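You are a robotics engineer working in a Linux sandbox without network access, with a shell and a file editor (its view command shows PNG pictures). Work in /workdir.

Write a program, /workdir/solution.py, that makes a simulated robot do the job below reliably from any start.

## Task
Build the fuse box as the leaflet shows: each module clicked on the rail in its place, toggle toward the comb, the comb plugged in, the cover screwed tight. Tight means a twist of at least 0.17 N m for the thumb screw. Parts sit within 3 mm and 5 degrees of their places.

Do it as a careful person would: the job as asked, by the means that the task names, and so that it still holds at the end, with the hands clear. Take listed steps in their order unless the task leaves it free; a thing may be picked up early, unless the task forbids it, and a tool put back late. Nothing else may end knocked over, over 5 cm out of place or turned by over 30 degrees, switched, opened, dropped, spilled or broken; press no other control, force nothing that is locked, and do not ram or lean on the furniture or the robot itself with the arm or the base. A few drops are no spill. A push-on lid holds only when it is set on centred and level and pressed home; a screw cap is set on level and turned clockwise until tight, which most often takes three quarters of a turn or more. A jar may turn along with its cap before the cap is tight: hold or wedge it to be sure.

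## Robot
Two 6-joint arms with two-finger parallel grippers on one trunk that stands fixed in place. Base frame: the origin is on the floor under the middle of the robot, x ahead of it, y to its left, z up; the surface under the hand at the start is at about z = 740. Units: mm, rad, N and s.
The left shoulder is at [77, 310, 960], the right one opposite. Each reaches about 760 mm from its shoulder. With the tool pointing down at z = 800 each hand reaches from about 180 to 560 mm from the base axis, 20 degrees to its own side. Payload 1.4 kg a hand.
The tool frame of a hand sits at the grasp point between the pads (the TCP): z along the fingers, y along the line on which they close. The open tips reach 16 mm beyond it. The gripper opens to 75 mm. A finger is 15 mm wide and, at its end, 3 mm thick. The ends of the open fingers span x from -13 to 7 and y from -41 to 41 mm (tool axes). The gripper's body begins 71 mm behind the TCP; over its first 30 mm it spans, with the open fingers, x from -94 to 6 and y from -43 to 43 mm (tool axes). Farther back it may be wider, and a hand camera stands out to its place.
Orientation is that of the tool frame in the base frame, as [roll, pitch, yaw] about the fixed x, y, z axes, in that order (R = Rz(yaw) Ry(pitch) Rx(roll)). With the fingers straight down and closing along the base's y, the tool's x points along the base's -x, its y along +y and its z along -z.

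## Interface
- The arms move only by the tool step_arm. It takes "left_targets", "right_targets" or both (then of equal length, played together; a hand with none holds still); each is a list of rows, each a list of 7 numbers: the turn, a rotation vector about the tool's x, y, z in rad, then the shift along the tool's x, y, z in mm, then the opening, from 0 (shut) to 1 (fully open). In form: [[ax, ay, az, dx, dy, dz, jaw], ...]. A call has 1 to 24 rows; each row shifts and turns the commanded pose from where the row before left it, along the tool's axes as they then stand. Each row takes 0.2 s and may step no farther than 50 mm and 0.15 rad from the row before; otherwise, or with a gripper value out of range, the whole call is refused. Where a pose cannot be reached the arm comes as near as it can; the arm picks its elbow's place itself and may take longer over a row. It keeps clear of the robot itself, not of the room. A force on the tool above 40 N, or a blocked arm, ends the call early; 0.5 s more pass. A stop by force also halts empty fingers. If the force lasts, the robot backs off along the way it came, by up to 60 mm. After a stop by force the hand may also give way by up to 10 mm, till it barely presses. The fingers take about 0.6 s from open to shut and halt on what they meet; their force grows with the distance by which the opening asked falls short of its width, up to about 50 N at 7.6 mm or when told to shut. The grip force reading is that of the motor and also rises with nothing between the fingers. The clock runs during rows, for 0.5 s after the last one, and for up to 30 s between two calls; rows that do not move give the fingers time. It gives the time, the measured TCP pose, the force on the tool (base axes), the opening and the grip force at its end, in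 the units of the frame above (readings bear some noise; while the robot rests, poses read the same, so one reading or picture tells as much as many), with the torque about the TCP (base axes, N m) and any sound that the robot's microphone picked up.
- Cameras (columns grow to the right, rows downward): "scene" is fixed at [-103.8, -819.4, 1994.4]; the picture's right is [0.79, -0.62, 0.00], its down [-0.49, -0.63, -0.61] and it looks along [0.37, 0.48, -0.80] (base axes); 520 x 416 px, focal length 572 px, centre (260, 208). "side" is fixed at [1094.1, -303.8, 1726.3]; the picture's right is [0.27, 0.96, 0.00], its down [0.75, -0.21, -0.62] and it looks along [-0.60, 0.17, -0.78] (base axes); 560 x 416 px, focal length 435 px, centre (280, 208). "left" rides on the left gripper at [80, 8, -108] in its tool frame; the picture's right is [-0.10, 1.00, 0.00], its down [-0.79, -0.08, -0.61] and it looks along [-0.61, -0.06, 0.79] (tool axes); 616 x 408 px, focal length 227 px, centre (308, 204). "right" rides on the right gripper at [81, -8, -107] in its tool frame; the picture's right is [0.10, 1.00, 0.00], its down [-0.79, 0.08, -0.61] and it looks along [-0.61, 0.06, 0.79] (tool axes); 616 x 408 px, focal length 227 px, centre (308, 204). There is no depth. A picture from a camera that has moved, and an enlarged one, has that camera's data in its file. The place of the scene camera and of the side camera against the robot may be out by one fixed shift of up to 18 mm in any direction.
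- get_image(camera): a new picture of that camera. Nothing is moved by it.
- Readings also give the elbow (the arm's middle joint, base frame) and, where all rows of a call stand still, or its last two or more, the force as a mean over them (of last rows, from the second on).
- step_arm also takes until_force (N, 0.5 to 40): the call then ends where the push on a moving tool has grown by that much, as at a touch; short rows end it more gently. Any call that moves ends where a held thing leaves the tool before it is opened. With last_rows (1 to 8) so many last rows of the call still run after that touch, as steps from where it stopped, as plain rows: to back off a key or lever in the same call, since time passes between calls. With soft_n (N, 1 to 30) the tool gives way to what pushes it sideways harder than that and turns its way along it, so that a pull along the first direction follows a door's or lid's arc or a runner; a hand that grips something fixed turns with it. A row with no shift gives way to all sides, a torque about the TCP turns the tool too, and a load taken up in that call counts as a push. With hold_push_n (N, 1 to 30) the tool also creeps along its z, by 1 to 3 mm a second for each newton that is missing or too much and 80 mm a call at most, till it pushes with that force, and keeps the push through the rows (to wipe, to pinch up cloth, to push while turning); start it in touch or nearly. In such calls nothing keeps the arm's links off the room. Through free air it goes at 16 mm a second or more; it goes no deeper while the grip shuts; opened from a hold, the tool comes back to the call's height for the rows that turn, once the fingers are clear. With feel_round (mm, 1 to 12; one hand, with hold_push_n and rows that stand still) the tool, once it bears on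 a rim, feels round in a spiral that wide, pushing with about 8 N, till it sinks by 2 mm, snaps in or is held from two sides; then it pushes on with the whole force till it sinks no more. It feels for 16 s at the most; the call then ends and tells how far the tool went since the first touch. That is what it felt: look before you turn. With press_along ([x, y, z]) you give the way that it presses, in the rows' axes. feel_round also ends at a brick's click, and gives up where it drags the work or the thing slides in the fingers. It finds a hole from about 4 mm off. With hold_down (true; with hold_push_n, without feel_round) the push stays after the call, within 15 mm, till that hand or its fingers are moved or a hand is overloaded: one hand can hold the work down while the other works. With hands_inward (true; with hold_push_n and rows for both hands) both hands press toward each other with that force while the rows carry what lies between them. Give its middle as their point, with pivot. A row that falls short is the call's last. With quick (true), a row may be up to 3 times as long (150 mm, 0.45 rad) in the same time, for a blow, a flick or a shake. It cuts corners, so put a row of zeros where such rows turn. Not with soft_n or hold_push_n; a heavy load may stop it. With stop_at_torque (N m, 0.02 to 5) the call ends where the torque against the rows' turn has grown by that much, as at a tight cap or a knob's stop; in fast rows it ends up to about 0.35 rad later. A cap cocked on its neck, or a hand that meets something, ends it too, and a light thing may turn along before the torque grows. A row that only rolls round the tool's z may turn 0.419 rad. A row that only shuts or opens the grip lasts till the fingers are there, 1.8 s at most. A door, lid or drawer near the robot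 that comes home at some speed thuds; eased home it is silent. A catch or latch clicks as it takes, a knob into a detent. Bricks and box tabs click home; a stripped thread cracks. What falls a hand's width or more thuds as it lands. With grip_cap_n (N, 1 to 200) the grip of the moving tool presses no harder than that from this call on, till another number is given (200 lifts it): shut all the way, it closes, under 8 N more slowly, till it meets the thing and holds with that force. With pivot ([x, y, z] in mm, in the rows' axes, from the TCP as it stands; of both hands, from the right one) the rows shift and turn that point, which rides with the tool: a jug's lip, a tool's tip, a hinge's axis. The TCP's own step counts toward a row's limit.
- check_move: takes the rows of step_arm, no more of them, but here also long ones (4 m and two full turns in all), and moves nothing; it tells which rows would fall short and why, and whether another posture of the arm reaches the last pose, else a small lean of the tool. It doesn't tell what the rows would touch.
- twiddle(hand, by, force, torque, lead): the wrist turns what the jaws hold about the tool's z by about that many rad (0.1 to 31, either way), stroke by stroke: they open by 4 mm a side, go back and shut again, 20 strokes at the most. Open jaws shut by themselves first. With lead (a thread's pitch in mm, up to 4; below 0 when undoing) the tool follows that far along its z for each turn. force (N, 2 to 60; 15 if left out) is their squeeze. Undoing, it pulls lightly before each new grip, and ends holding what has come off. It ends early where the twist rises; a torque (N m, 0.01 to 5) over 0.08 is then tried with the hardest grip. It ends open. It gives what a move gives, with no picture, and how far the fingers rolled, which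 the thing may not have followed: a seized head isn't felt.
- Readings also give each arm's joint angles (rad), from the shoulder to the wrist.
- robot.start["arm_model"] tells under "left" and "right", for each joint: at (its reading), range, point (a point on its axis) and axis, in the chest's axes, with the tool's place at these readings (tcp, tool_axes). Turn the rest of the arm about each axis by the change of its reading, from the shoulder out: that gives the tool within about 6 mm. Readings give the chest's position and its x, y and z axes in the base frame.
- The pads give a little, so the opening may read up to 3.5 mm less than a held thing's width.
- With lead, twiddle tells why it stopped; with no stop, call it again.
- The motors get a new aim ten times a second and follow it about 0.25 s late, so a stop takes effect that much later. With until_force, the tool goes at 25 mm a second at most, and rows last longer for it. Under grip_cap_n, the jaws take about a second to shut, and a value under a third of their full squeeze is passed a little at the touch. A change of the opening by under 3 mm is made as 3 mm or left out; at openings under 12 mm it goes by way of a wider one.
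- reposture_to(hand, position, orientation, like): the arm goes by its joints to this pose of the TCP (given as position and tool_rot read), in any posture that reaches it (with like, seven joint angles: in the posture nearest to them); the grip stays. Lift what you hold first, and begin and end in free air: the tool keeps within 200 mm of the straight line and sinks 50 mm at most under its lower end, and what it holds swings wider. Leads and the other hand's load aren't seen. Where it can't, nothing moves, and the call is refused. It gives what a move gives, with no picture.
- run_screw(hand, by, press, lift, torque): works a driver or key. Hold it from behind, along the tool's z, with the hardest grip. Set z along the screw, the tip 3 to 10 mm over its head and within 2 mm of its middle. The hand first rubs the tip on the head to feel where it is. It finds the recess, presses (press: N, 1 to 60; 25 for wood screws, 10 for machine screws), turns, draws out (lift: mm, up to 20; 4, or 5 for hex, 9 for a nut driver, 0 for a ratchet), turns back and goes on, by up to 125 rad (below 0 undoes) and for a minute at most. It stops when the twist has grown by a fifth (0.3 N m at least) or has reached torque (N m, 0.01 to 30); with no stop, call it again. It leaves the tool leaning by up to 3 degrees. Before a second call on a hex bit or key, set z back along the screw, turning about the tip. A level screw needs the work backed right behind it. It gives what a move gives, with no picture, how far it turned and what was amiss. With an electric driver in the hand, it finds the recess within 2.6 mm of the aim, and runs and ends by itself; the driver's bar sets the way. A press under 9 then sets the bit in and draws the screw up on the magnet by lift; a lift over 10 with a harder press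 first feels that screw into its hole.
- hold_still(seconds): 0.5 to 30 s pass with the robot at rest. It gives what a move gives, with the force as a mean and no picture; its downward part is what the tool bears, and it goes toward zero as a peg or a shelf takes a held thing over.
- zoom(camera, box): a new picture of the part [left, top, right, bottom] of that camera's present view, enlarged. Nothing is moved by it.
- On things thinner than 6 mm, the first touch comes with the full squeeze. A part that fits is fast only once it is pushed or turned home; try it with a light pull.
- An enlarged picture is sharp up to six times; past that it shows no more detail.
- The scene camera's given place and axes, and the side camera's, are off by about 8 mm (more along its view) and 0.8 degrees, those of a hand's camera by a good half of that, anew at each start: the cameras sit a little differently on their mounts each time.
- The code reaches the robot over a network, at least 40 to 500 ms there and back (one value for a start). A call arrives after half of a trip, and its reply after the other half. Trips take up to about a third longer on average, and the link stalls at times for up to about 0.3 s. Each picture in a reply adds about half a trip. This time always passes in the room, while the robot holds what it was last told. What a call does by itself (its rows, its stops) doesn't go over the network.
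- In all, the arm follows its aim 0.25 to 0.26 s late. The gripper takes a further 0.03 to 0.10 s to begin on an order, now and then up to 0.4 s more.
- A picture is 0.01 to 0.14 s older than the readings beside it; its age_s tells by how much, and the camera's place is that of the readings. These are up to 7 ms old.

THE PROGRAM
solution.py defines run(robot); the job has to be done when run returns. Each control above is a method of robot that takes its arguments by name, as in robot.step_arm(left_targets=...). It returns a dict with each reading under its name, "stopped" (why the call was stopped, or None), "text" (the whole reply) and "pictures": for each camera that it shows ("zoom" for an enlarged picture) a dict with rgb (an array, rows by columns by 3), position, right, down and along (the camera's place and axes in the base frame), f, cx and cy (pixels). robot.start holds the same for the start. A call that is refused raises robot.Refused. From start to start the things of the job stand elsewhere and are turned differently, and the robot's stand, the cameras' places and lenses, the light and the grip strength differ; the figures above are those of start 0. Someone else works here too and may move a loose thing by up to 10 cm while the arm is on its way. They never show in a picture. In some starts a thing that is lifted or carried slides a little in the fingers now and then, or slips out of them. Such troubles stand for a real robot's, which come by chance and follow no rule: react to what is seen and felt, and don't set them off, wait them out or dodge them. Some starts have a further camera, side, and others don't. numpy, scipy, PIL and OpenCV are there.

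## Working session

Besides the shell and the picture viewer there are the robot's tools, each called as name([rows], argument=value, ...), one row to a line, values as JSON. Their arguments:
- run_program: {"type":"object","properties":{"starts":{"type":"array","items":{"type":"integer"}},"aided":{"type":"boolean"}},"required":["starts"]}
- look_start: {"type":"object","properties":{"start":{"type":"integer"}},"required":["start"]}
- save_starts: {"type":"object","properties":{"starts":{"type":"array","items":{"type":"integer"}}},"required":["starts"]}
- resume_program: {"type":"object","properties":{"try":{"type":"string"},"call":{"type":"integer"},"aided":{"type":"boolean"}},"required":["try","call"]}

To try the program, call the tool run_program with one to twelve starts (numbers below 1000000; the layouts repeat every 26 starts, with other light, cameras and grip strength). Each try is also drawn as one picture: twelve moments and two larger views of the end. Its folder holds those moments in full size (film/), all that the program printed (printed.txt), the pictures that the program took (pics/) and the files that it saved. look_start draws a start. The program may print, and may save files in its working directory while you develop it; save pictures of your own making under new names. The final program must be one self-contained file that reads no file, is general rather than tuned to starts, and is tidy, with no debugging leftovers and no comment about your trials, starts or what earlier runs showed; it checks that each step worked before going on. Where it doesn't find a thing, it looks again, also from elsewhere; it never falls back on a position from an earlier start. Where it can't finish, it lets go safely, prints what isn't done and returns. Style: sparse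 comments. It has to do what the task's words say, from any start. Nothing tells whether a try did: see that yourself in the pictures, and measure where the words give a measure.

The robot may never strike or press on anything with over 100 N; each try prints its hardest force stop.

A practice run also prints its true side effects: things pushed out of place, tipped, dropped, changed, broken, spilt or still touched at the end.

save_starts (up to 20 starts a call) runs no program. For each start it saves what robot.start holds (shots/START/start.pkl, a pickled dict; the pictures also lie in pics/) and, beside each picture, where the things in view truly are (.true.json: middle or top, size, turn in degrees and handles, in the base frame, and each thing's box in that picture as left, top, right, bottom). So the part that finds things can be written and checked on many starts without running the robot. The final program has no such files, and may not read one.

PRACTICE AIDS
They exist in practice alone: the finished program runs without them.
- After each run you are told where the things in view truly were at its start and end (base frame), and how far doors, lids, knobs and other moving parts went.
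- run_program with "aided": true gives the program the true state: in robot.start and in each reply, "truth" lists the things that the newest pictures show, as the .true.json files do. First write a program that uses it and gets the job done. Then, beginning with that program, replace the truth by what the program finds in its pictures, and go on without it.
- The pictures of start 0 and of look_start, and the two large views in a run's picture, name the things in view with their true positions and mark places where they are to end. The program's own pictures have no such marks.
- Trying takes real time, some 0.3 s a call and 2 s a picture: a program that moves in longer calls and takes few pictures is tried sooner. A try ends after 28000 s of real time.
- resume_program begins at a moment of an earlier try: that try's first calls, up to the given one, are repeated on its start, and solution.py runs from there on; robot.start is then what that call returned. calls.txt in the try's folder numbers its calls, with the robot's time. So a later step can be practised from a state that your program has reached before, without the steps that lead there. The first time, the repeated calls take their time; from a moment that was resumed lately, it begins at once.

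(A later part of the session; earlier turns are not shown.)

```bash
cd /workdir/runs; cat $(ls -d 0*|tail -1)/log.txt | grep -v '^\S* \(held\|under\|  feed\|track\|at grasp\)' | cut -c1-110
```

```text
[913] resume gap left 0.44 14.3
[913] resume gap right 2.9 19.9
[913] chain cover ['right 6.2 fit']
[919] around cover board 0.47 140 0.02 [-5.5 -9.4  1.1]
[929] closed cover 5.7 of 6.2
[932] chain cover ['right 6.2 fit']
[945] aligned 56 [ 2.5 -3.5 -2.  -0.4  0.1 -0.5]
[951] aligned 56 [-2.   1.2  2.4  0.6 -0.1  0.1]
[957] aligned 56 [-1.5 -1.  -2.2 -0.   0.1  0.1]
[962] aligned 18 [ 0.3 -0.9 -0.3  0.1  0.3 -0. ]
[968] aligned 7.0 [-0.9  2.   2.1 -0.1  0.3  0.4]
[972] aligned 7.0 [ 0.3 -0.6 -0.4 -0.5  0.3 -0.2]
[973]   dip [0. 0. 0.] [-0.2 -1.3  4.1 -0.7  0.5 -0.2] [-2.7 -5.8 -1.5]
[983] box right 0.42 off [ 0.2 -1.9  0.2] [-2.6  4.7  4.2] surprise 1.0
[984] inspect cover 0.73 [ 0.4 -0.1 -0.9  0.5  0.3 -0.1]
[984] == STATE cover t 1395.5 cpu 17.99 wall 138.84
[984] chain thumb screw ['right 24.4 fit']
[995] closed thumb screw 23.3 of 24.4
[998] chain thumb screw ['right 24.4 fit']
[1003] box right 0.51 off [-0.1  1.   2. ] [4.8 1.  1.1] surprise 0.8
[1010] box right 0.55 off [-1.3  2.8  0.5] [16.3  5.5  1.8] surprise 1.3
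[1011] aligned 14.0 [ 0.9 -1.2  0.  -1.5  0.1 -0. ]
[1014] box right 0.54 off [-0.9  2.1  0.4] [13.2  4.2  2. ] surprise 1.0
[1015] aligned 14.0 [-0.   0.2  0.4 -1.2  0.5  0. ]
[1016]   dip [0. 0. 0.] [ 0.3  0.7 15.9 -1.   0.3  0. ] [-1.3 -1.4  1.5]
[1023]   press 4 [-0.6  1.2  5.5  0.4 -0.1 -0. ] [ 6.   7.7 10.1]
[1035] box left 0.5 off [ 1.7  1.1 -1.3] [ 4.5 -1.1 -0.9] surprise 1.1
[1036] inspect thumb screw 0.64 [-1.9  2.3  9.4  0.6  0.6  0.6]
[1045] stroke 0 [18. 15.] 11.0 [-0.3 -2.3  0.3]
[1053] stroke 1 [13. 15.] 15.0 [ 0.1 -2.1  0.3]
[1059] stroke 2 [16. 10.] 15.0 [-0.5 -2.3  1.3]
[1065] stroke 3 [13. 17.] 15.0 [-0.4 -2.1  1.7]
[1072] stroke 4 [12. 11.] 15.0 [-1.1 -2.4 -1. ]
[1078] stroke 5 [15. 15.] 13.0 [-0.9 -2.3  1. ]
[1085] stroke 6 [14. 13.] 15.0 [-0.4 -2.1 -0.2]
[1092] stroke 7 [12. 15.] 14.0 [-1.1 -2.5 -0.7]
[1100] stroke 8 [13. 12.] 14.0 [-1.  -2.3  1.1]
[1107] stroke 9 [10. 16.] 13.0 [ 0.3 -1.3  0.9]
[1115] stroke 10 [17. 17.] 13.0 [ 2.2  0.4 -0.3]
[1124] stroke 11 [23. 26.] 14.0 [ 1.3 -0.4  2.2]
[1129]   firm 35.0 [ 0.3 -1.   0.6]
[1133] box left 0.53 off [ 0.5  2.  -0.3] [10.  -2.1  0.5] surprise 0.9
[1134] inspect thumb screw 0.65 [-1.6  3.2  5.2  1.   1.   0.6]
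[1134] TROUBLE Trying again: the thumb screw does not sit in its place.
[1134] == STATE trouble t 1759.5 cpu 40.22 wall 746.86
[1143] box right 0.5 off [ 1.7 -3.5  1.5] [-0.6 -6.6  0.6] surprise 1.4
[1149] box left 0.46 off [ 0.9  0.5 -0.6] [ 0.3 -0.2  0.2] surprise 0.5
[1150] inspect thumb screw 0.62 [-2.4  2.7  5.4  0.6  1.   0.3]
[1160] stroke 0 [24. 31.] 8.0 [3.  0.3 0.3]
[1165]   firm 46.0 [-0.2 -0.2 -0.2]
[1169] box left 0.55 off [-0.5  1.2 -0.2] [ 8.  1. -0.] surprise 0.7
[1170] inspect thumb screw 0.64 [-1.7  3.   4.6  0.9  1.2  0.5]
[1170] TROUBLE Trying again: the thumb screw does not sit in its place.
[1170] == STATE trouble t 1837.5 cpu 41.77 wall 834.19
[1179] box right 0.44 off [ 1.3 -1.9  2.9] [  6.6 -13.7   3.1] surprise 1.7
[1185] box left 0.49 off [ 0.6  0.1 -0.7] [ 0.3  0.3 -0.1] surprise 0.5
[1186] inspect thumb screw 0.66 [-2.4  2.7  5.5  0.9  1.2  0.1]
[1196] stroke 0 [25. 27.] 10.0 [ 2.1 -0.5  0.3]
[1201]   firm 52.0 [ 0.5 -0.5  0.1]
[1205] box left 0.54 off [-0.1  1.6 -0.1] [ 9.5 -1.3  0.9] surprise 0.8
[1206] inspect thumb screw 0.65 [-1.3  2.7  4.1  0.7  0.5  0.1]
[1206] TROUBLE Trying again: the thumb screw does not sit in its place.
[1206] == STATE trouble t 1915.1 cpu 43.26 wall 917.32
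[1215] box right 0.46 off [ 0.7 -1.4  1.8] [ 5.8 -8.4  2.6] surprise 1.2
[1221] box left 0.5 off [ 0.7 -0.  -0.3] [-1.3 -0.4  0.9] surprise 0.3
[1222] inspect thumb screw 0.62 [-2.4  2.7  5.3  0.6  0.9  0.1]
[1232] stroke 0 [22. 24.] 9.0 [ 1.2 -1.1  0.7]
[1237]   firm 52.0 [ 0.2 -0.8  0.7]
[1241] box left 0.52 off [-0.7  0.7  0.2] [ 6.3 -1.7 -0.1] surprise 0.7
[1242] inspect thumb screw 0.63 [-1.5  3.2  5.1  0.9  1.3  0.3]
[1242] TROUBLE Trying again: the thumb screw does not sit in its place.
[1242] == STATE trouble t 1993.2 cpu 45.0 wall 1001.91
[1251] box right 0.51 off [ 0.7 -1.   0.5] [ 2.9 -3.2  2.4] surprise 0.7
[1257] box left 0.48 off [ 0.4 -0.  -0.3] [-1.8 -0.2  0.7] surprise 0.3
[1258] inspect thumb screw 0.62 [-2.2  2.4  4.9  0.5  1.1  0.5]
[1268] stroke 0 [18. 19.] 11.0 [ 1.  -1.4 -0.6]
[1272]   firm 46.0 [ 0.5 -0.3  1.2]
[1276] box left 0.53 off [-0.3  1.3  0. ] [ 8.1 -1.5 -0.8] surprise 0.8
[1277] inspect thumb screw 0.66 [-1.4  2.9  4.7  0.8  1.3  0.6]
[1277] TROUBLE Trying again: the thumb screw does not sit in its place.
[1277] == STATE trouble t 2069.8 cpu 46.42 wall 1094.52
[1286] box right 0.5 off [ 0.4 -1.   0.7] [ 1.9 -2.6  2.4] surprise 0.6
[1292] box left 0.49 off [ 0.3 -0.3 -0.4] [-3.   0.4  0.4] surprise 0.4
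[1293] inspect thumb screw 0.65 [-2.1  2.4  5.   0.8  0.8  0.4]
[1304] stroke 0 [17. 18.] 6.0 [4.1 2.5 0.2]
[1311]   firm 40.0 [ 0.3 -0.3  0.4]
[1315] box left 0.54 off [-0.4  0.8 -0. ] [ 6.9 -0.4 -0.6] surprise 0.6
[1316] inspect thumb screw 0.65 [-1.6  3.1  4.9  1.   1.1  0.6]
[1316] TROUBLE Trying again: the thumb screw does not sit in its place.
[1316] == STATE trouble t 2150.8 cpu 47.76 wall 1184.07
[1325] box right 0.49 off [ 0.4 -0.6  0.7] [ 2.2 -3.5  1.6] surprise 0.5
[1331] box left 0.49 off [ 0.7 -0.2 -0.2] [-2.4 -0.4  0.2] surprise 0.4
[1332] inspect thumb screw 0.65 [-2.3  2.6  5.3  0.8  0.9  0.4]
[1342] stroke 0 [19. 15.] 11.0 [4.4 2.3 0. ]
[1349] stroke 1 [21. 21.] 15.0 [2.7 1.2 0.6]
[1355] stroke 2 [18. 15.] 19.0 [3.  1.4 1.1]
[1361] stroke 3 [15. 18.] 18.0 [2.6 1.3 0.7]
[1368] stroke 4 [22. 19.] 18.0 [1.8 0.7 0.3]
[1375] stroke 5 [18. 23.] 18.0 [1.9 0.7 1. ]
[1382] stroke 6 [21. 24.] 18.0 [3.2 2.  0.1]
[1390] stroke 7 [20. 24.] 19.0 [2.8 1.9 0.9]
[1398] stroke 8 [20. 23.] 19.0 [2.5 1.9 0. ]
[1405] stroke 9 [24. 25.] 20.0 [3.  1.5 0.6]
[1412] stroke 10 [21. 27.] 20.0 [3.1 2.1 0.4]
[1420] stroke 11 [23. 27.] 21.0 [3.1 2.4 0.2]
[1427] stroke 12 [25. 24.] 21.0 [1.9 1.2 0.5]
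[1434] stroke 13 [22. 24.] 21.0 [2.8 2.1 1. ]
[1440]   firm 20.0 [-1.3  1.  -0.3]
[1441]   firm 16.0 [-1.4  1.5 -0.1]
[1442]   firm 27.0 [-1.2  2.  -0.1]
[1443]   firm 28.0 [-0.4  1.2 -0.1]
[1444]   firm 33.0 [0.1 0.4 0.1]
[1448] box left 0.54 off [ 0.4  1.5 -0.1] [10.1 -3.8  3.5] surprise 1.0
[1449] inspect thumb screw 0.57 [-0.1  2.8  3.9  0.3  0.6 -0.3]
[1449] TROUBLE Trying again: the thumb screw does not sit in its place.
[1449] == STATE trouble t 2506.4 cpu 51.76 wall 1811.13
[1458] box right 0.49 off [-0.7  1.1  0.8] [ 7.4 -3.8  4.8] surprise 0.7
[1464] box left 0.48 off [ 0.1  0.1 -0.4] [-2.8 -0.7 -0.1] surprise 0.4
[1465] inspect thumb screw 0.64 [-2.1  2.3  4.7  0.6  1.   0.2]
[1477] stroke 0 [17. 24.] 9.0 [4.4 2.8 0.2]
[1482]   firm 44.0 [ 0.3 -0.3 -0.7]
[1486] box left 0.54 off [-1.1  1.2 -0. ] [ 6.9 -0.8  0.2] surprise 0.8
[1487] inspect thumb screw 0.65 [-1.4  3.1  5.   0.8  1.3  0.4]
[1487] TROUBLE Trying again: the thumb screw does not sit in its place.
[1493] Not done: thumb screw, thumb screw.
[1493] == STATE end t 2597.8 cpu 53.03 wall 1907.72
```

```bash
cd /workdir; wc -l w/src/*.py; cat solution.py; cat w/exp/harness.py; ls runs | tail -20
```

```text
   185 w/src/a_geom.py
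   156 w/src/b_shape.py
    94 w/src/c_models.py
   339 w/src/d_fit.py
   251 w/src/e_arm.py
   524 w/src/f_scene.py
   369 w/src/g_plan.py
   430 w/src/h_job.py
   403 w/src/i_build.py
  2751 total
import sys;sys.path[:0]=['/workdir/w/exp']
from harness import *
def run(robot):
    J=begin(robot,'031_start0/state913');S=J.scene
    guarded(J,lambda:(J.build(),J.finish()))
import sys,pickle,time,os,json,traceback,builtins,glob,io
os.environ['OMP_NUM_THREADS']='1'
sys.path[:0]=['/workdir/w/src','/workdir/w','/workdir/w/exp']
import importlib
TOP=importlib.import_module(sorted(os.path.basename(f)[:-3] for f in glob.glob('/workdir/w/src/?_*.py'))[-1])
globals().update({k:v for k,v in vars(TOP).items() if not k.startswith('__')})
np.set_printoptions(precision=1,suppress=True,linewidth=190)
SHAPES={k:v for k,v in vars(TOP).items() if isinstance(v,Shape)}
SHAPES.update({'BRK'+k:v for k,v in BREAKERS.items()});SHAPES.update({'BAR'+k:v for k,v in BARS.items()})
class Proxy:
    def __init__(s,r,n=0): s.r,s.n,s.start,s.Refused,s.t,s.truth=r,n,r.start,r.Refused,r.start['t'],r.start.get('truth')
    def __getattr__(s,k):
        f=getattr(s.r,k)
        def call(**a):
            s.n+=1;o=f(**a);s.t=o.get('t',s.t);s.last=o
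            if o.get('truth'): s.truth=o['truth']
            h=[l for l in o['text'].splitlines() if l.startswith('heard')]
            if h: print(*h)
            if k not in('step_arm','zoom','get_image','reposture_to'): print(k,[l for l in o['text'].splitlines() if not l.startswith(('t:','left','right','chest'))])
            return o
        return call
R=[None];T0=time.time()
class P(pickle.Pickler):
    def persistent_id(s,o):
        if isinstance(o,Proxy): return 'robot'
        if isinstance(o,Shape):
            for k,v in SHAPES.items():
                if v is o: return k
            for k,v in FINGERS.items():
                if v is o: return k
            if o.solids[0] is BOX.solids[0]: return ['ALL',[(s.corners.tolist(),s.paint,s.flat,s.plain) for s in o.solids[1:]]]
class U(pickle.Unpickler):
    def find_class(s,m,n): return getattr(TOP,n) if m[1:2]=='_' else super().find_class(m,n)
    def persistent_load(s,k): return Shape((BOX.solids[:1] if k[0]=='ALL' else BOX.solids)+[Solid(c,list(PAINTS)[p],f,l) for c,p,f,l in k[1]]) if isinstance(k,list) else R[0] if k=='robot' else SHAPES[k] if isinstance(k,str) else fingers(2*k[0],2*k[1])
def dump(o,f):
    with open(f,'wb') as h: P(h).dump(o)
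def undump(f): return U(open(f,'rb')).load()
def mark(job,name=''):
    for a in job.arms: a.reply=None
    t,job.planner.tables=job.planner.tables,{}
    dump((job,R[0].n),f'state{R[0].n}.pkl');job.planner.tables=t;print('== STATE',name,'t',R[0].t,'cpu',time.process_time(),'wall',time.time()-T0)
_print=builtins.print
LOGF=[None];BRIEF=[]
def _p(*a,**k):
    if LOGF[0] is None: LOGF[0]=open('log.txt','w')
    a=[round(float(x),2) if isinstance(x,(float,np.floating)) else x for x in a]
    _print(f'[{R[0].n}]' if R[0] else '',*a,**k,flush=True,file=LOGF[0])
    if str(a[0]).startswith(('TROUBLE','STOP')): BRIEF.append(f'[{R[0].n}]'+' '.join(map(str,a)).replace('TROUBLE Trying again:','')[:70])
def draw(view,items,name=''):
    k=1.0 if view.size[0]>900 else 1.5
    im=cv2.resize(view.rgb,None,fx=k,fy=k,interpolation=cv2.INTER_CUBIC)
    for shape,T,others in items:
        o=Outline(view,shape,T,others,most=300)
        if not o.count: continue
        o.measure(view,0,3); s=np.max(o.fits*np.exp(-.5*(o.offsets/1.2)**2),1)
        for p,q in zip((o.uv+.5)*k-.5,s): cv2.circle(im,(int(p[0]*16),int(p[1]*16)),14,(0,255,0) if q>.3 else (255,0,255),-1,cv2.LINE_AA,4)
    cv2.putText(im,name,(5,22),0,.7,(255,255,0),2);return im
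LOG={}
def snap(view,items,name=''):
    n=getattr(view,'n',R[0].n);v=copy.copy(view);v.arm=None;v._levels=[];v._blobs={};v.eye=Guess(view.eye.T);v.rgb=cv2.imencode('.png',view.rgb)[1]
    os.makedirs('v',exist_ok=True);dump((v,items,name),f'v/{n:04d}_{name.replace(" ","_")}.pkl')
def wrap_(cls,name,after):
    f=getattr(cls,name)
    def g(s,*a,**k):
        o=f(s,*a,**k);after(s,o,*a);return o
    setattr(cls,name,g)
def hook():
    builtins.snap=snap
    builtins.print=_p
    fs=Arm.send
    def send(s,aims,*a,**k):
        m0,a0,l0=s.motors.copy(),s.aim.copy(),s.lead.copy();o=fs(s,aims,*a,**k)
        with open('moves.pkl','ab') as h: pickle.dump((R[0].n,s.name,sys._getframe(1).f_code.co_name,s.part and s.part.name,m0,a0,np.array(aims),s.motors,s.aim,l0,s.force,o),h)
        return o
    Arm.send=send
    wrap_(Job,'install',lambda s,o,t:mark(s,t.name))
    fb=Job.recover
    def bo(s):
        mark(s,'trouble');fb(s)
    Job.recover=bo
    wrap_(Job,'survey',lambda s,o:(setattr(s,'surveyed',True),mark(s,'survey')))
    wrap_(Arm,'view',lambda s,o,*a:setattr(o,'n',R[0].n))
    wrap_(Scene,'track',lambda s,o,v,t,*a:snap(v,[(t.shape,t.T,s.solids([t],1.))],'track '+t.name))
    wrap_(Scene,'see_box',lambda s,o,v,*a:snap(v,[(s.assembly,s.box.T if o is None else o,s.loose(2.))],'box'))
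    f=Scene.see_held
    def g(s,v):
        o=f(s,v);snap(v,[(v.arm.part.shape,v.eye.T@inv(v.arm.mount)@v.arm.grasp,[])],'held');return o
    Scene.see_held=g
    wrap_(Scene,'accept',lambda s,o,vs,t,*a:len(vs)<4 and [snap(v,[(t.shape,t.T,s.solids([t],1.))] if t.T is not None else [],'find '+t.name) for v in vs])
def begin(robot,state=None):
    R[0]=Proxy(robot);hook()
    if state is None: return None
    job,R[0].n=undump('/workdir/runs/'+state+'.pkl');job.__class__=Job;job.surveyed=True
    class F: start=pickle.load(open('/workdir/shots/0/start.pkl','rb'))
    fresh=Job(F)
    for a,b in zip([job,job.scene,job.planner]+job.arms+job.scene.things,[fresh,fresh.scene,fresh.planner]+fresh.arms+fresh.scene.things):
        for k,v in vars(b).items():
            if k not in vars(a) or k in('rests','mark','weight'): setattr(a,k,v)
    for a,b in zip(job.scene.things,fresh.scene.things):
        if a.goal is not None: a.goal=min((t.goal for t in fresh.scene.parts if t.name==a.name),key=lambda g:gap(g,a.goal)[0])
    job.scene.seat(job.scene.bars[0],job.scene.bars[0].seated)
    for a in job.arms:
        m=a.kin.forward(a.motors);a.read(robot.start);d=gap(m,a.kin.forward(a.motors));print('resume gap',a.name,d[0],a.width)
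        if d[0]>3: a.resync(a.motors)
    return job
def report(S):
    for t in S.things:
        if t.T is not None: print('  ',t.name,t.middle,'up',t.T[2,:3].round(1),'yaw',heading(t.T[:3,0])/DEG)
        else: print('  ',t.name,'MISSING')
def rel(a,goal):
    E=inv(goal@a.grasp)@a.T@a.grasp;return np.r_[E[:3,3],rotvec(E)/DEG]

def guarded(J,f):
    try: f();mark(J,'end')
    except Exception: e=traceback.format_exc();print(e);mark(J,'crash');BRIEF.append(' '.join(l.strip()[-70:] for l in e.splitlines()[-4:] if '^' not in l))
    _print('seated',sum(t.seated for t in J.scene.parts),*BRIEF[-6:],sep='|')
030_start6
030_start9
031_start0
031_start1
031_start13
031_start2
031_start4
031_start6
031_start7
031_start9
032_start0
033_start0
034_start0
035_start0
036_start0
037_start0
038_start0
039_start0
040_start0
041_start0
```

```bash
cd /workdir; cat w/src/i_build.py
```

```text
from h_job import *

# ---------------------------------------------------------------- the job

class Job(Mover):
    PUSHES = (8, 13, 18, 22, 26, 30)
    TWIST = 0.32
    surveyed, reviews, doubted = False, 0, ()

    def sight(self, arm):
        """Looks at the held part and its place. Returns the tool pose that would put it there."""
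        thing = arm.part
        goal = (self.box_under_cover(arm) if thing is self.scene.cover else self.box_under_part(arm)) @ thing.goal
        if thing.shape is SCREW:
            held = arm.T @ arm.grasp
            goal[:3, :3] = swing(held[:3, 2], goal[:3, 2]) @ held[:3, :3]
        return min((goal @ S @ inv(arm.grasp) for S in thing.spins), key=lambda T: gap(T, arm.T)[1])

    def box_under_part(self, arm):
        scene, thing = self.scene, arm.part
        wide = arm.look()
        B = scene.see_box(wide)
        if B is None:
            raise Trouble("the box was not seen")
        both = np.vstack([apply(T, thing.shape.corners) for T in (B @ thing.goal, arm.T @ arm.grasp)])
        view = arm.look(both, 14, 1.8 if thing.shape is SCREW else 3.0)
        scene.see_held(view)
        seen = Guess(scene.box.T, 2.0, 0.3, apply(thing.goal, thing.shape.middle))
        seen.T = B
        fit([(v, scene.assembly, seen, scene.loose(1.0)) for v in (wide, view)], 2)
        snap(view, [(scene.assembly, seen.T, scene.loose(1.0))], "sight")
        return seen.T

    def box_under_cover(self, arm):
        """The held cover hides the box, but for the modules that show dimly through its window."""
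        scene = self.scene
        wide, view = arm.look(), arm.look(apply(arm.T @ arm.grasp, WINDOW), 14, 3.0)
        scene.see_held(wide)
        held = Guess(arm.T @ arm.grasp, 1.0, 0.4, WINDOW.mean(axis=0))
        fit([(v, COVER, held, []) for v in (wide, view)], 2)
        arm.grasp = inv(arm.T) @ held.T
        light = view.sample(view.project(apply(held.T, np.linspace(WINDOW[0], WINDOW[-1], 60)[5:-5, None]))).max(axis=-1)
        view.balance(view.gains * np.clip(140 / np.percentile(light, 80), 1, 3.5))
        others, found = scene.loose(1.0), []
        for mm in (3, 9):
            seen = Guess(scene.box.T, 4, (0.5, 0.5, 0.8), (0, RAIL_Y, SEAT + NOSE))
            for reach in (mm, 2):
                fit([(view, scene.assembly, seen, others)], reach)
            found.append((agreement(view, scene.assembly, seen.T, others), seen.T))
        (score, count), B = max(found, key=lambda f: f[0])
        print("under cover", score, count, np.percentile(light, 80), held.offset() * [1, 1, 1, 57, 57, 57], seen.offset() * [1, 1, 1, 57, 57, 57])
        snap(view, [(scene.assembly, B, others), (COVER, held.T, [])], "sight")
        if score < 0.3 or count < 40:
            raise Trouble("the box was not seen under the cover")
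        return B

    @staticmethod
    def miss(arm, goal):
        """Where the held part is against its place: shift and turn in base axes."""
        return pose_error(arm.T @ arm.grasp, goal @ arm.grasp)

    def align(self, arm, goal, height, aside=(0, 0, 0), tolerance=0.6, arc=0.0):
        """Brings the held part to a height over its place, by sight. Returns the tool pose that puts it there."""
        lift = arm.arc(arc) @ shift(z=height) @ shift(*self.scene.box.T[:3, :3] @ aside)
        deg = min(0.6, 50 / arm.part.shape.radius) if arm.part.shape is not SCREW else 1.5
        for _ in range(4):
            arm.settle(lift @ goal, tolerance, 1.0, deg, arm.grasp[:3, 3], tries=4)
            self.check_hold(arm)
            goal = self.sight(arm)
            miss = self.miss(arm, arm.nearest(lift @ goal, arm.grasp[:3, 3]))
            print("aligned", height, miss * [1, 1, 1, 57, 57, 57])
            if np.abs(miss[:2]).max() < 1.6 * tolerance and miss[2] > -3 and np.abs(miss[3:]).max() < 1.7 * deg * DEG:
                break
        if np.abs(miss[:3]).max() > 4.5:
            raise Trouble(f"the {arm.part.name} could not be lined up with its place")
        return goal

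    def approach(self, step, height, aside=(0, 0, 0)):
        arm = step.arm
        self.park(self.other(arm))
        self.travel(arm, shift(z=height + 30) @ step.end @ inv(arm.grasp), exact=True)
        if not self.see_grip(arm):
            raise Trouble(f"the {arm.part.name} is held the wrong way round")
        goal = self.sight(arm)
        above = shift(z=height + 1) @ shift(*self.scene.box.T[:3, :3] @ aside) @ goal
        if np.linalg.norm((above - arm.T)[:2, 3]) > 30:
            raise Trouble("the box has been moved")
        if gap(shift(z=29) @ above, arm.T)[0] > 7:
            self.slide(arm, shift(z=29) @ above, 8)
        self.creep(arm, above, 8)
        return goal

    def feed(self, arm, goal, rim, bottom=-3.0):
        """Lowers the held part in short steps until it is borne. Returns its height over its place."""
        wanted = self.miss(arm, goal)[2]
        while wanted > bottom:
            wanted -= 2.5
            arm.follow(arm.line(shift(z=wanted) @ goal, 3), free=wanted > rim)
            self.check_hold(arm)
            print("  feed", wanted, self.miss(arm, goal) * [1, 1, 1, 57, 57, 57], arm.force)
            if self.miss(arm, goal)[2] > wanted + 5:
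                break
        return self.miss(arm, goal)[2]

    def press(self, arm, goal, forces):
        """Pushes down ever harder until something clicks. Returns whether it did."""
        base, arm.heard = arm.aim, ""
        for force in forces:
            stop = arm.push(-force * Z, base)
            print("  press", force, self.miss(arm, goal) * [1, 1, 1, 57, 57, 57], arm.force)
            if stop or arm.heard:
                break
        if not stop:
            arm.send([base])
        return bool(arm.heard)

    def enter(self, arm, goal, rim, depth, ways=(Y, -Y, X, -X), click=False):
        """Gets the held part past the rim of its place, down to a depth or until it clicks. Where it stays on the rim, tries beside."""
        for k, aside in enumerate([0 * Y, 0 * Y] + [mm * way for mm in (0.8, 1.5) for way in ways]):
            goal = self.align(arm, goal, rim, aside, 0.5, 3.0)
            arm.dip(5.5)
            print("  dip", aside, self.miss(arm, goal) * [1, 1, 1, 57, 57, 57], arm.force)
            if self.feed(arm, goal, rim) > min(depth, rim - 2.5):
                if self.press(arm, goal, (3, 6)) and click:
                    return goal
                goal = self.sight(arm)
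                print("  stuck", self.miss(arm, goal) * [1, 1, 1, 57, 57, 57])
            height = self.miss(arm, goal)[2]
            if click and height < (rim + 1 if k else depth) and self.press(arm, goal, self.PUSHES):
                return goal
            if not click and height < depth:
                return goal
            self.slide(arm, shift(z=rim + 5) @ goal, 3)
            if click and self.miss(arm, goal)[2] < rim:
                self.feed(arm, goal, rim)
                if self.press(arm, goal, self.PUSHES):
                    return goal
        raise Trouble(f"the {arm.part.name} would not go into its place")

    def locate(self, arm, thing, B, guesses):
        """Fits a part near its place in the box. Returns how well it shows, and its shift and turn from that place."""
        others = self.scene.loose(1.0, [thing]) + [(self.scene.assembly, B, 0.0)]
        view = arm.look(apply(B @ thing.goal, thing.shape.corners), 25, 1.6 if thing.shape is SCREW else 3)
        found = []
        for T in guesses:
            guess = Guess(T, 3, 2, thing.shape.middle)
            fit([(view, thing.shape, guess, others)], 4)
            found.append((agreement(view, thing.shape, guess.T, others)[0], guess.T))
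        score, thing.T = max(found, key=lambda f: f[0])
        middle = shift(*thing.shape.middle)
        off = min((pose_error(thing.T @ middle, B @ thing.goal @ S @ middle) for S in thing.spins), key=lambda e: np.linalg.norm(e[3:]))
        print("inspect", thing.name, score, off * [1, 1, 1, 57, 57, 57])
        snap(view, [(thing.shape, thing.T, others)], "inspect")
        return score, off[:3], np.linalg.norm(off[3:5 if thing.shape is SCREW else 6])

    def see_box(self, arm):
        B = self.scene.see_box(arm.look(apply(self.scene.box.T, BOX.corners), 30))
        if B is None:
            raise Trouble("the box was not seen")
        return B

    def inspect(self, arm, thing, mm=2.6):
        """Checks by sight that a part sits in its place, and counts it as fitted if so."""
        self.scene.seat(thing, False)
        B = self.see_box(arm)
        score, off, angle = self.locate(arm, thing, B, (B @ thing.goal, thing.T))
        if score < 0.25 and not thing.fast:
            thing.lose(thing.T)
        if score < 0.25 or np.linalg.norm(off) > mm or angle > 4 * DEG:
            raise Trouble(f"the {thing.name} does not sit in its place")
        self.scene.seat(thing)

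    def review(self, thing):
        """Checks a part once more, from a new point of view each time."""
        self.reviews += 1
        thing.T = self.scene.box.T @ thing.goal
        arm = self.free_arm(thing.middle)
        self.park(self.other(arm))
        self.travel(arm, self.vantage(arm, thing.middle, (0, 50, -50)[self.reviews % 3], 190 + 1.2 * thing.shape.radius), 40)
        self.inspect(arm, thing, 3.0)

    def fit_bar(self, step):
        arm, thing, rim = step.arm, step.arm.part, SOCKET_TOP - FLOOR
        goal = self.enter(arm, self.approach(step, rim + 4), rim, 4)
        self.press(arm, goal, (5, 10))
        self.release(arm, 8)
        self.inspect(arm, thing)

    def fit_module(self, step):
        """Comes down a little clear of the neighbour, closes up to it and clicks the module on the rail."""
        arm, thing, rim = step.arm, step.arm.part, RAIL_TOP - SEAT
        if thing is self.scene.module:
            goal = self.approach(step, 26, 2.5 * X)
        else:
            goal = self.align(arm, self.approach(step, 85, 3 * X), 83, 3 * X, 1.0)
            self.creep(arm, shift(z=26) @ shift(*2.5 * self.scene.box.T[:3, 0]) @ goal, 6)
        goal = self.align(arm, goal, 25)
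        self.creep(arm, shift(z=rim + 5) @ goal, 3)
        self.enter(arm, goal, rim, rim - 0.6, (Y, -Y), click=True)
        thing.fast = True
        self.release(arm, 8)
        self.inspect(arm, thing)

    def fit_comb(self, step):
        arm, thing = step.arm, step.arm.part
        goal = self.enter(arm, self.approach(step, PIN_HOLE + 6), PIN_HOLE + 0.5, 3.5)
        self.press(arm, goal, (5, 10))
        self.release(arm, 8)
        self.inspect(arm, thing)

    def fit_cover(self, step):
        arm, thing, rim = step.arm, step.arm.part, WALL_TOP - step.arm.part.goal[2, 3]
        goal = self.align(arm, self.approach(step, 56), 56, tolerance=2.2)
        self.creep(arm, shift(z=19) @ goal, 6)
        goal = self.align(arm, goal, 18, tolerance=1.0)
        self.enter(arm, goal, rim, 3)
        self.release(arm, 8, 70)
        self.travel(arm, self.vantage(arm, self.scene.box.middle, 0, 380, 10))
        self.inspect(arm, thing, 3.0)

    def fit_screw(self, step):
        arm, thing = step.arm, step.arm.part
        goal = self.enter(arm, self.approach(step, SHAFT + 6), SHAFT, SHAFT - 5)
        self.press(arm, goal, (4,))
        thing.fast = True
        self.release(arm, 14)
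        self.tighten(thing)

    @staticmethod
    def stroke(arm, point):
        """Tool poses over a point that roll the hand clockwise through most of its range."""
        T = pointing(point, heading(point - arm.kin.points[0]) / DEG, 0, 0)
        middle = arm.kin.inverse(T)[0][5] - arm.offset[5]
        return np.array([T @ turn(Z * (middle + angle)) for angle in np.linspace(-1.82, 1.82, 29)])

    def twist(self, arm, tools):
        """Rolls the gripped knob through tool poses. Returns the clockwise twist that the motors then give."""
        if arm.follow([arm.kin.reach(T, arm.offset) for T in tools], free=False) or not 21 < arm.width < 27:
            arm.grip(42)
            raise Trouble("the fingers lost the thumb screw")
        return float(arm.reply[arm.name + "_moment"][2])

    def regrip(self, arm, tools, force):
        """Lets go of the knob, rolls back through tool poses and takes hold again."""
        arm.grip(42)
        if arm.follow([arm.kin.reach(shift(z=2) @ T, arm.offset) for T in tools]):
            raise Trouble("the arm was stopped")
        arm.settle(tools[-1], 1.2, 1.5, 1.5, tries=3)
        arm.grip(0, grip_cap_n=force)

    def tighten(self, thing):
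        """Runs a screw down with a grip so light that it slips once the screw is home, then tightens it.
        The twist is counted beyond what the motors give while the screw still runs freely."""
        scene, grip = self.scene, (0, 0, SHAFT + 22.5)
        place = apply(scene.box.T @ thing.goal, grip)
        arm = max(self.arms, key=lambda a: a.kin.inverse(self.stroke(a, place), a.offset)[1].min())
        self.park(self.other(arm))
        self.travel(arm, shift(z=28) @ self.stroke(arm, place)[14], 42, True)
        B = self.see_box(arm)
        score, off, _ = self.locate(arm, thing, B, [shift(z=z) @ B @ thing.goal for z in (0, 3, 6)])
        if score < 0.25 or np.linalg.norm(off[:2]) > 4.5 or off[2] > 11:
            thing.fast = False
            thing.lose(thing.T)
            raise Trouble("the thumb screw does not stand in its hole")
        tools = self.stroke(arm, apply(B @ thing.goal, grip) + off * [0.5, 0.5, 0])
        self.creep(arm, shift(z=2) @ tools[14], 6)
        idle = [self.twist_in_air(arm, tools)]
        for k in range(20):
            self.regrip(arm, tools[::-1], 9)
            felt = [self.twist(arm, tools[1:21]), self.twist(arm, tools[21:])]
            print("stroke", k, np.array(felt) * 100, np.median(idle) * 100, pose_error(arm.T, tools[-1])[:3])
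            if np.mean(felt) < np.median(idle) + 0.07 and k < 13:
                idle += felt
                continue
            self.regrip(arm, tools[:15:-1], 24)
            for step in range(17, 29):
                twist = self.twist(arm, [blend(tools[step - 1], tools[step], 0.5), tools[step]]) - np.median(idle)
                print("  firm", twist * 100, pose_error(arm.T, tools[step])[:3])
                if twist > self.TWIST:
                    arm.relax()
                    arm.grip(42)
                    self.slide(arm, shift(z=40) @ arm.T, 6)
                    return self.inspect(arm, thing)
        arm.grip(42)
        raise Trouble("the thumb screw would not get tight")

    def twist_in_air(self, arm, tools):
        """What the joints' friction alone makes the twist read."""
        arm.follow([arm.kin.reach(shift(z=2) @ T, arm.offset) for T in tools[15:]])
        return float(arm.reply[arm.name + "_moment"][2])

    def back_off(self, arm):
        """Draws a hand out from among things: a held part straight up, empty fingers back first."""
        arm.resync(arm.motors)
        arm.relax()
        if arm.part and arm.pinch is None:
            self.put_down(arm)
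        if not arm.part and 1.5 < arm.width and arm.jaw < arm.width - 3:
            arm.grip(min(75, arm.width + 10))
        for k in range(8):
            if self.planner.room(arm, arm.q, self.planner.obstacles(arm)) > 16:
                break
            try:
                self.creep(arm, shift(z=16) @ arm.T if arm.part or k > 1 else arm.T @ shift(z=-16))
            except Trouble:
                if arm.part:
                    self.release(arm, 8)

    def find_box(self):
        """Makes sure of where the box stands."""
        scene = self.scene
        arm = self.free_arm(scene.box.middle)
        self.park(self.other(arm))
        self.travel(arm, self.vantage(arm, scene.box.middle, 0, 380))
        if scene.see_box(arm.look(), 25) is None:
            views, last = self.scans(self.SCANS, [arm]), scene.box.T
            scene.box.T = None
            scene.detect_box(views)
            if scene.box.T is None:
                scene.box.T = last
                raise Trouble("the box was not found")
            scene.calibration.forget_box()
            scene.calibrate(views)

    def install(self, thing):
        scene = self.scene
        if not any(arm.part for arm in self.arms):
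            self.station_box()
        if thing.fast:
            return self.tighten(thing) if thing in scene.screws else self.review(thing)
        if thing is scene.screws[0] and all(t.T is not None for t in scene.screws) and not self.holder(thing):
            if thing.middle[1] < scene.screws[1].middle[1]:
                self.swap(thing)
        step = self.bring(thing)
        if thing in scene.bars:
            self.fit_bar(step)
        elif thing in scene.screws:
            self.fit_screw(step)
        elif thing is scene.comb:
            self.fit_comb(step)
        elif thing is scene.cover:
            self.fit_cover(step)
        else:
            self.fit_module(step)

    def recover(self):
        """After a mishap: gets the hands clear, and looks whether the box and what lies loose in it have moved."""
        scene = self.scene
        for arm in sorted(self.arms, key=lambda a: a.part is None):
            self.back_off(arm)
        if scene.box.T is not None:
            self.find_box()
            self.doubted = [t for t in scene.bars + [scene.comb] if t.seated and not scene.cover.seated]

    def next_step(self):
        """Does the next step of the leaflet. Returns False once none is left."""
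        scene = self.scene
        if not self.surveyed:
            self.survey()
            self.surveyed = True
        thing = next((t for t in scene.parts if not t.seated), None)
        for arm in self.arms:
            if arm.part not in (None, thing):
                self.put_down(arm)
        if thing is scene.cover and self.doubted and not self.holder(thing):
            self.review(self.doubted.pop())
        elif thing:
            self.install(thing)
        return thing is not None

    def build(self):
        """Fits the parts in the leaflet's order, and tries again after a mishap."""
        mishaps, shaken = collections.Counter(), False
        while max(mishaps.values(), default=0) < 8:
            try:
                if shaken:
                    shaken = False
                    self.recover()
                if not self.next_step():
                    return
            except Trouble as why:
                print(f"TROUBLE Trying again: {why}.")
                mishaps[sum(t.seated for t in self.scene.parts)] += 1
                shaken = True

    def finish(self):
        """Puts down what is still held, takes the hands clear and tells what is not done."""
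        for action, arm in itertools.product((self.put_down, self.back_off, self.park), self.arms):
            try:
                if arm.part or action != self.put_down:
                    action(arm)
            except Trouble as why:
                print(f"TROUBLE While finishing: {why}.")
        left = [t.name for t in self.scene.parts if not t.seated]
        print("Not done: " + ", ".join(left) + "." if left else "The fuse box is built.")


def run(robot):
    job = Job(robot)
    try:
        job.build()
    finally:
        job.finish()
```

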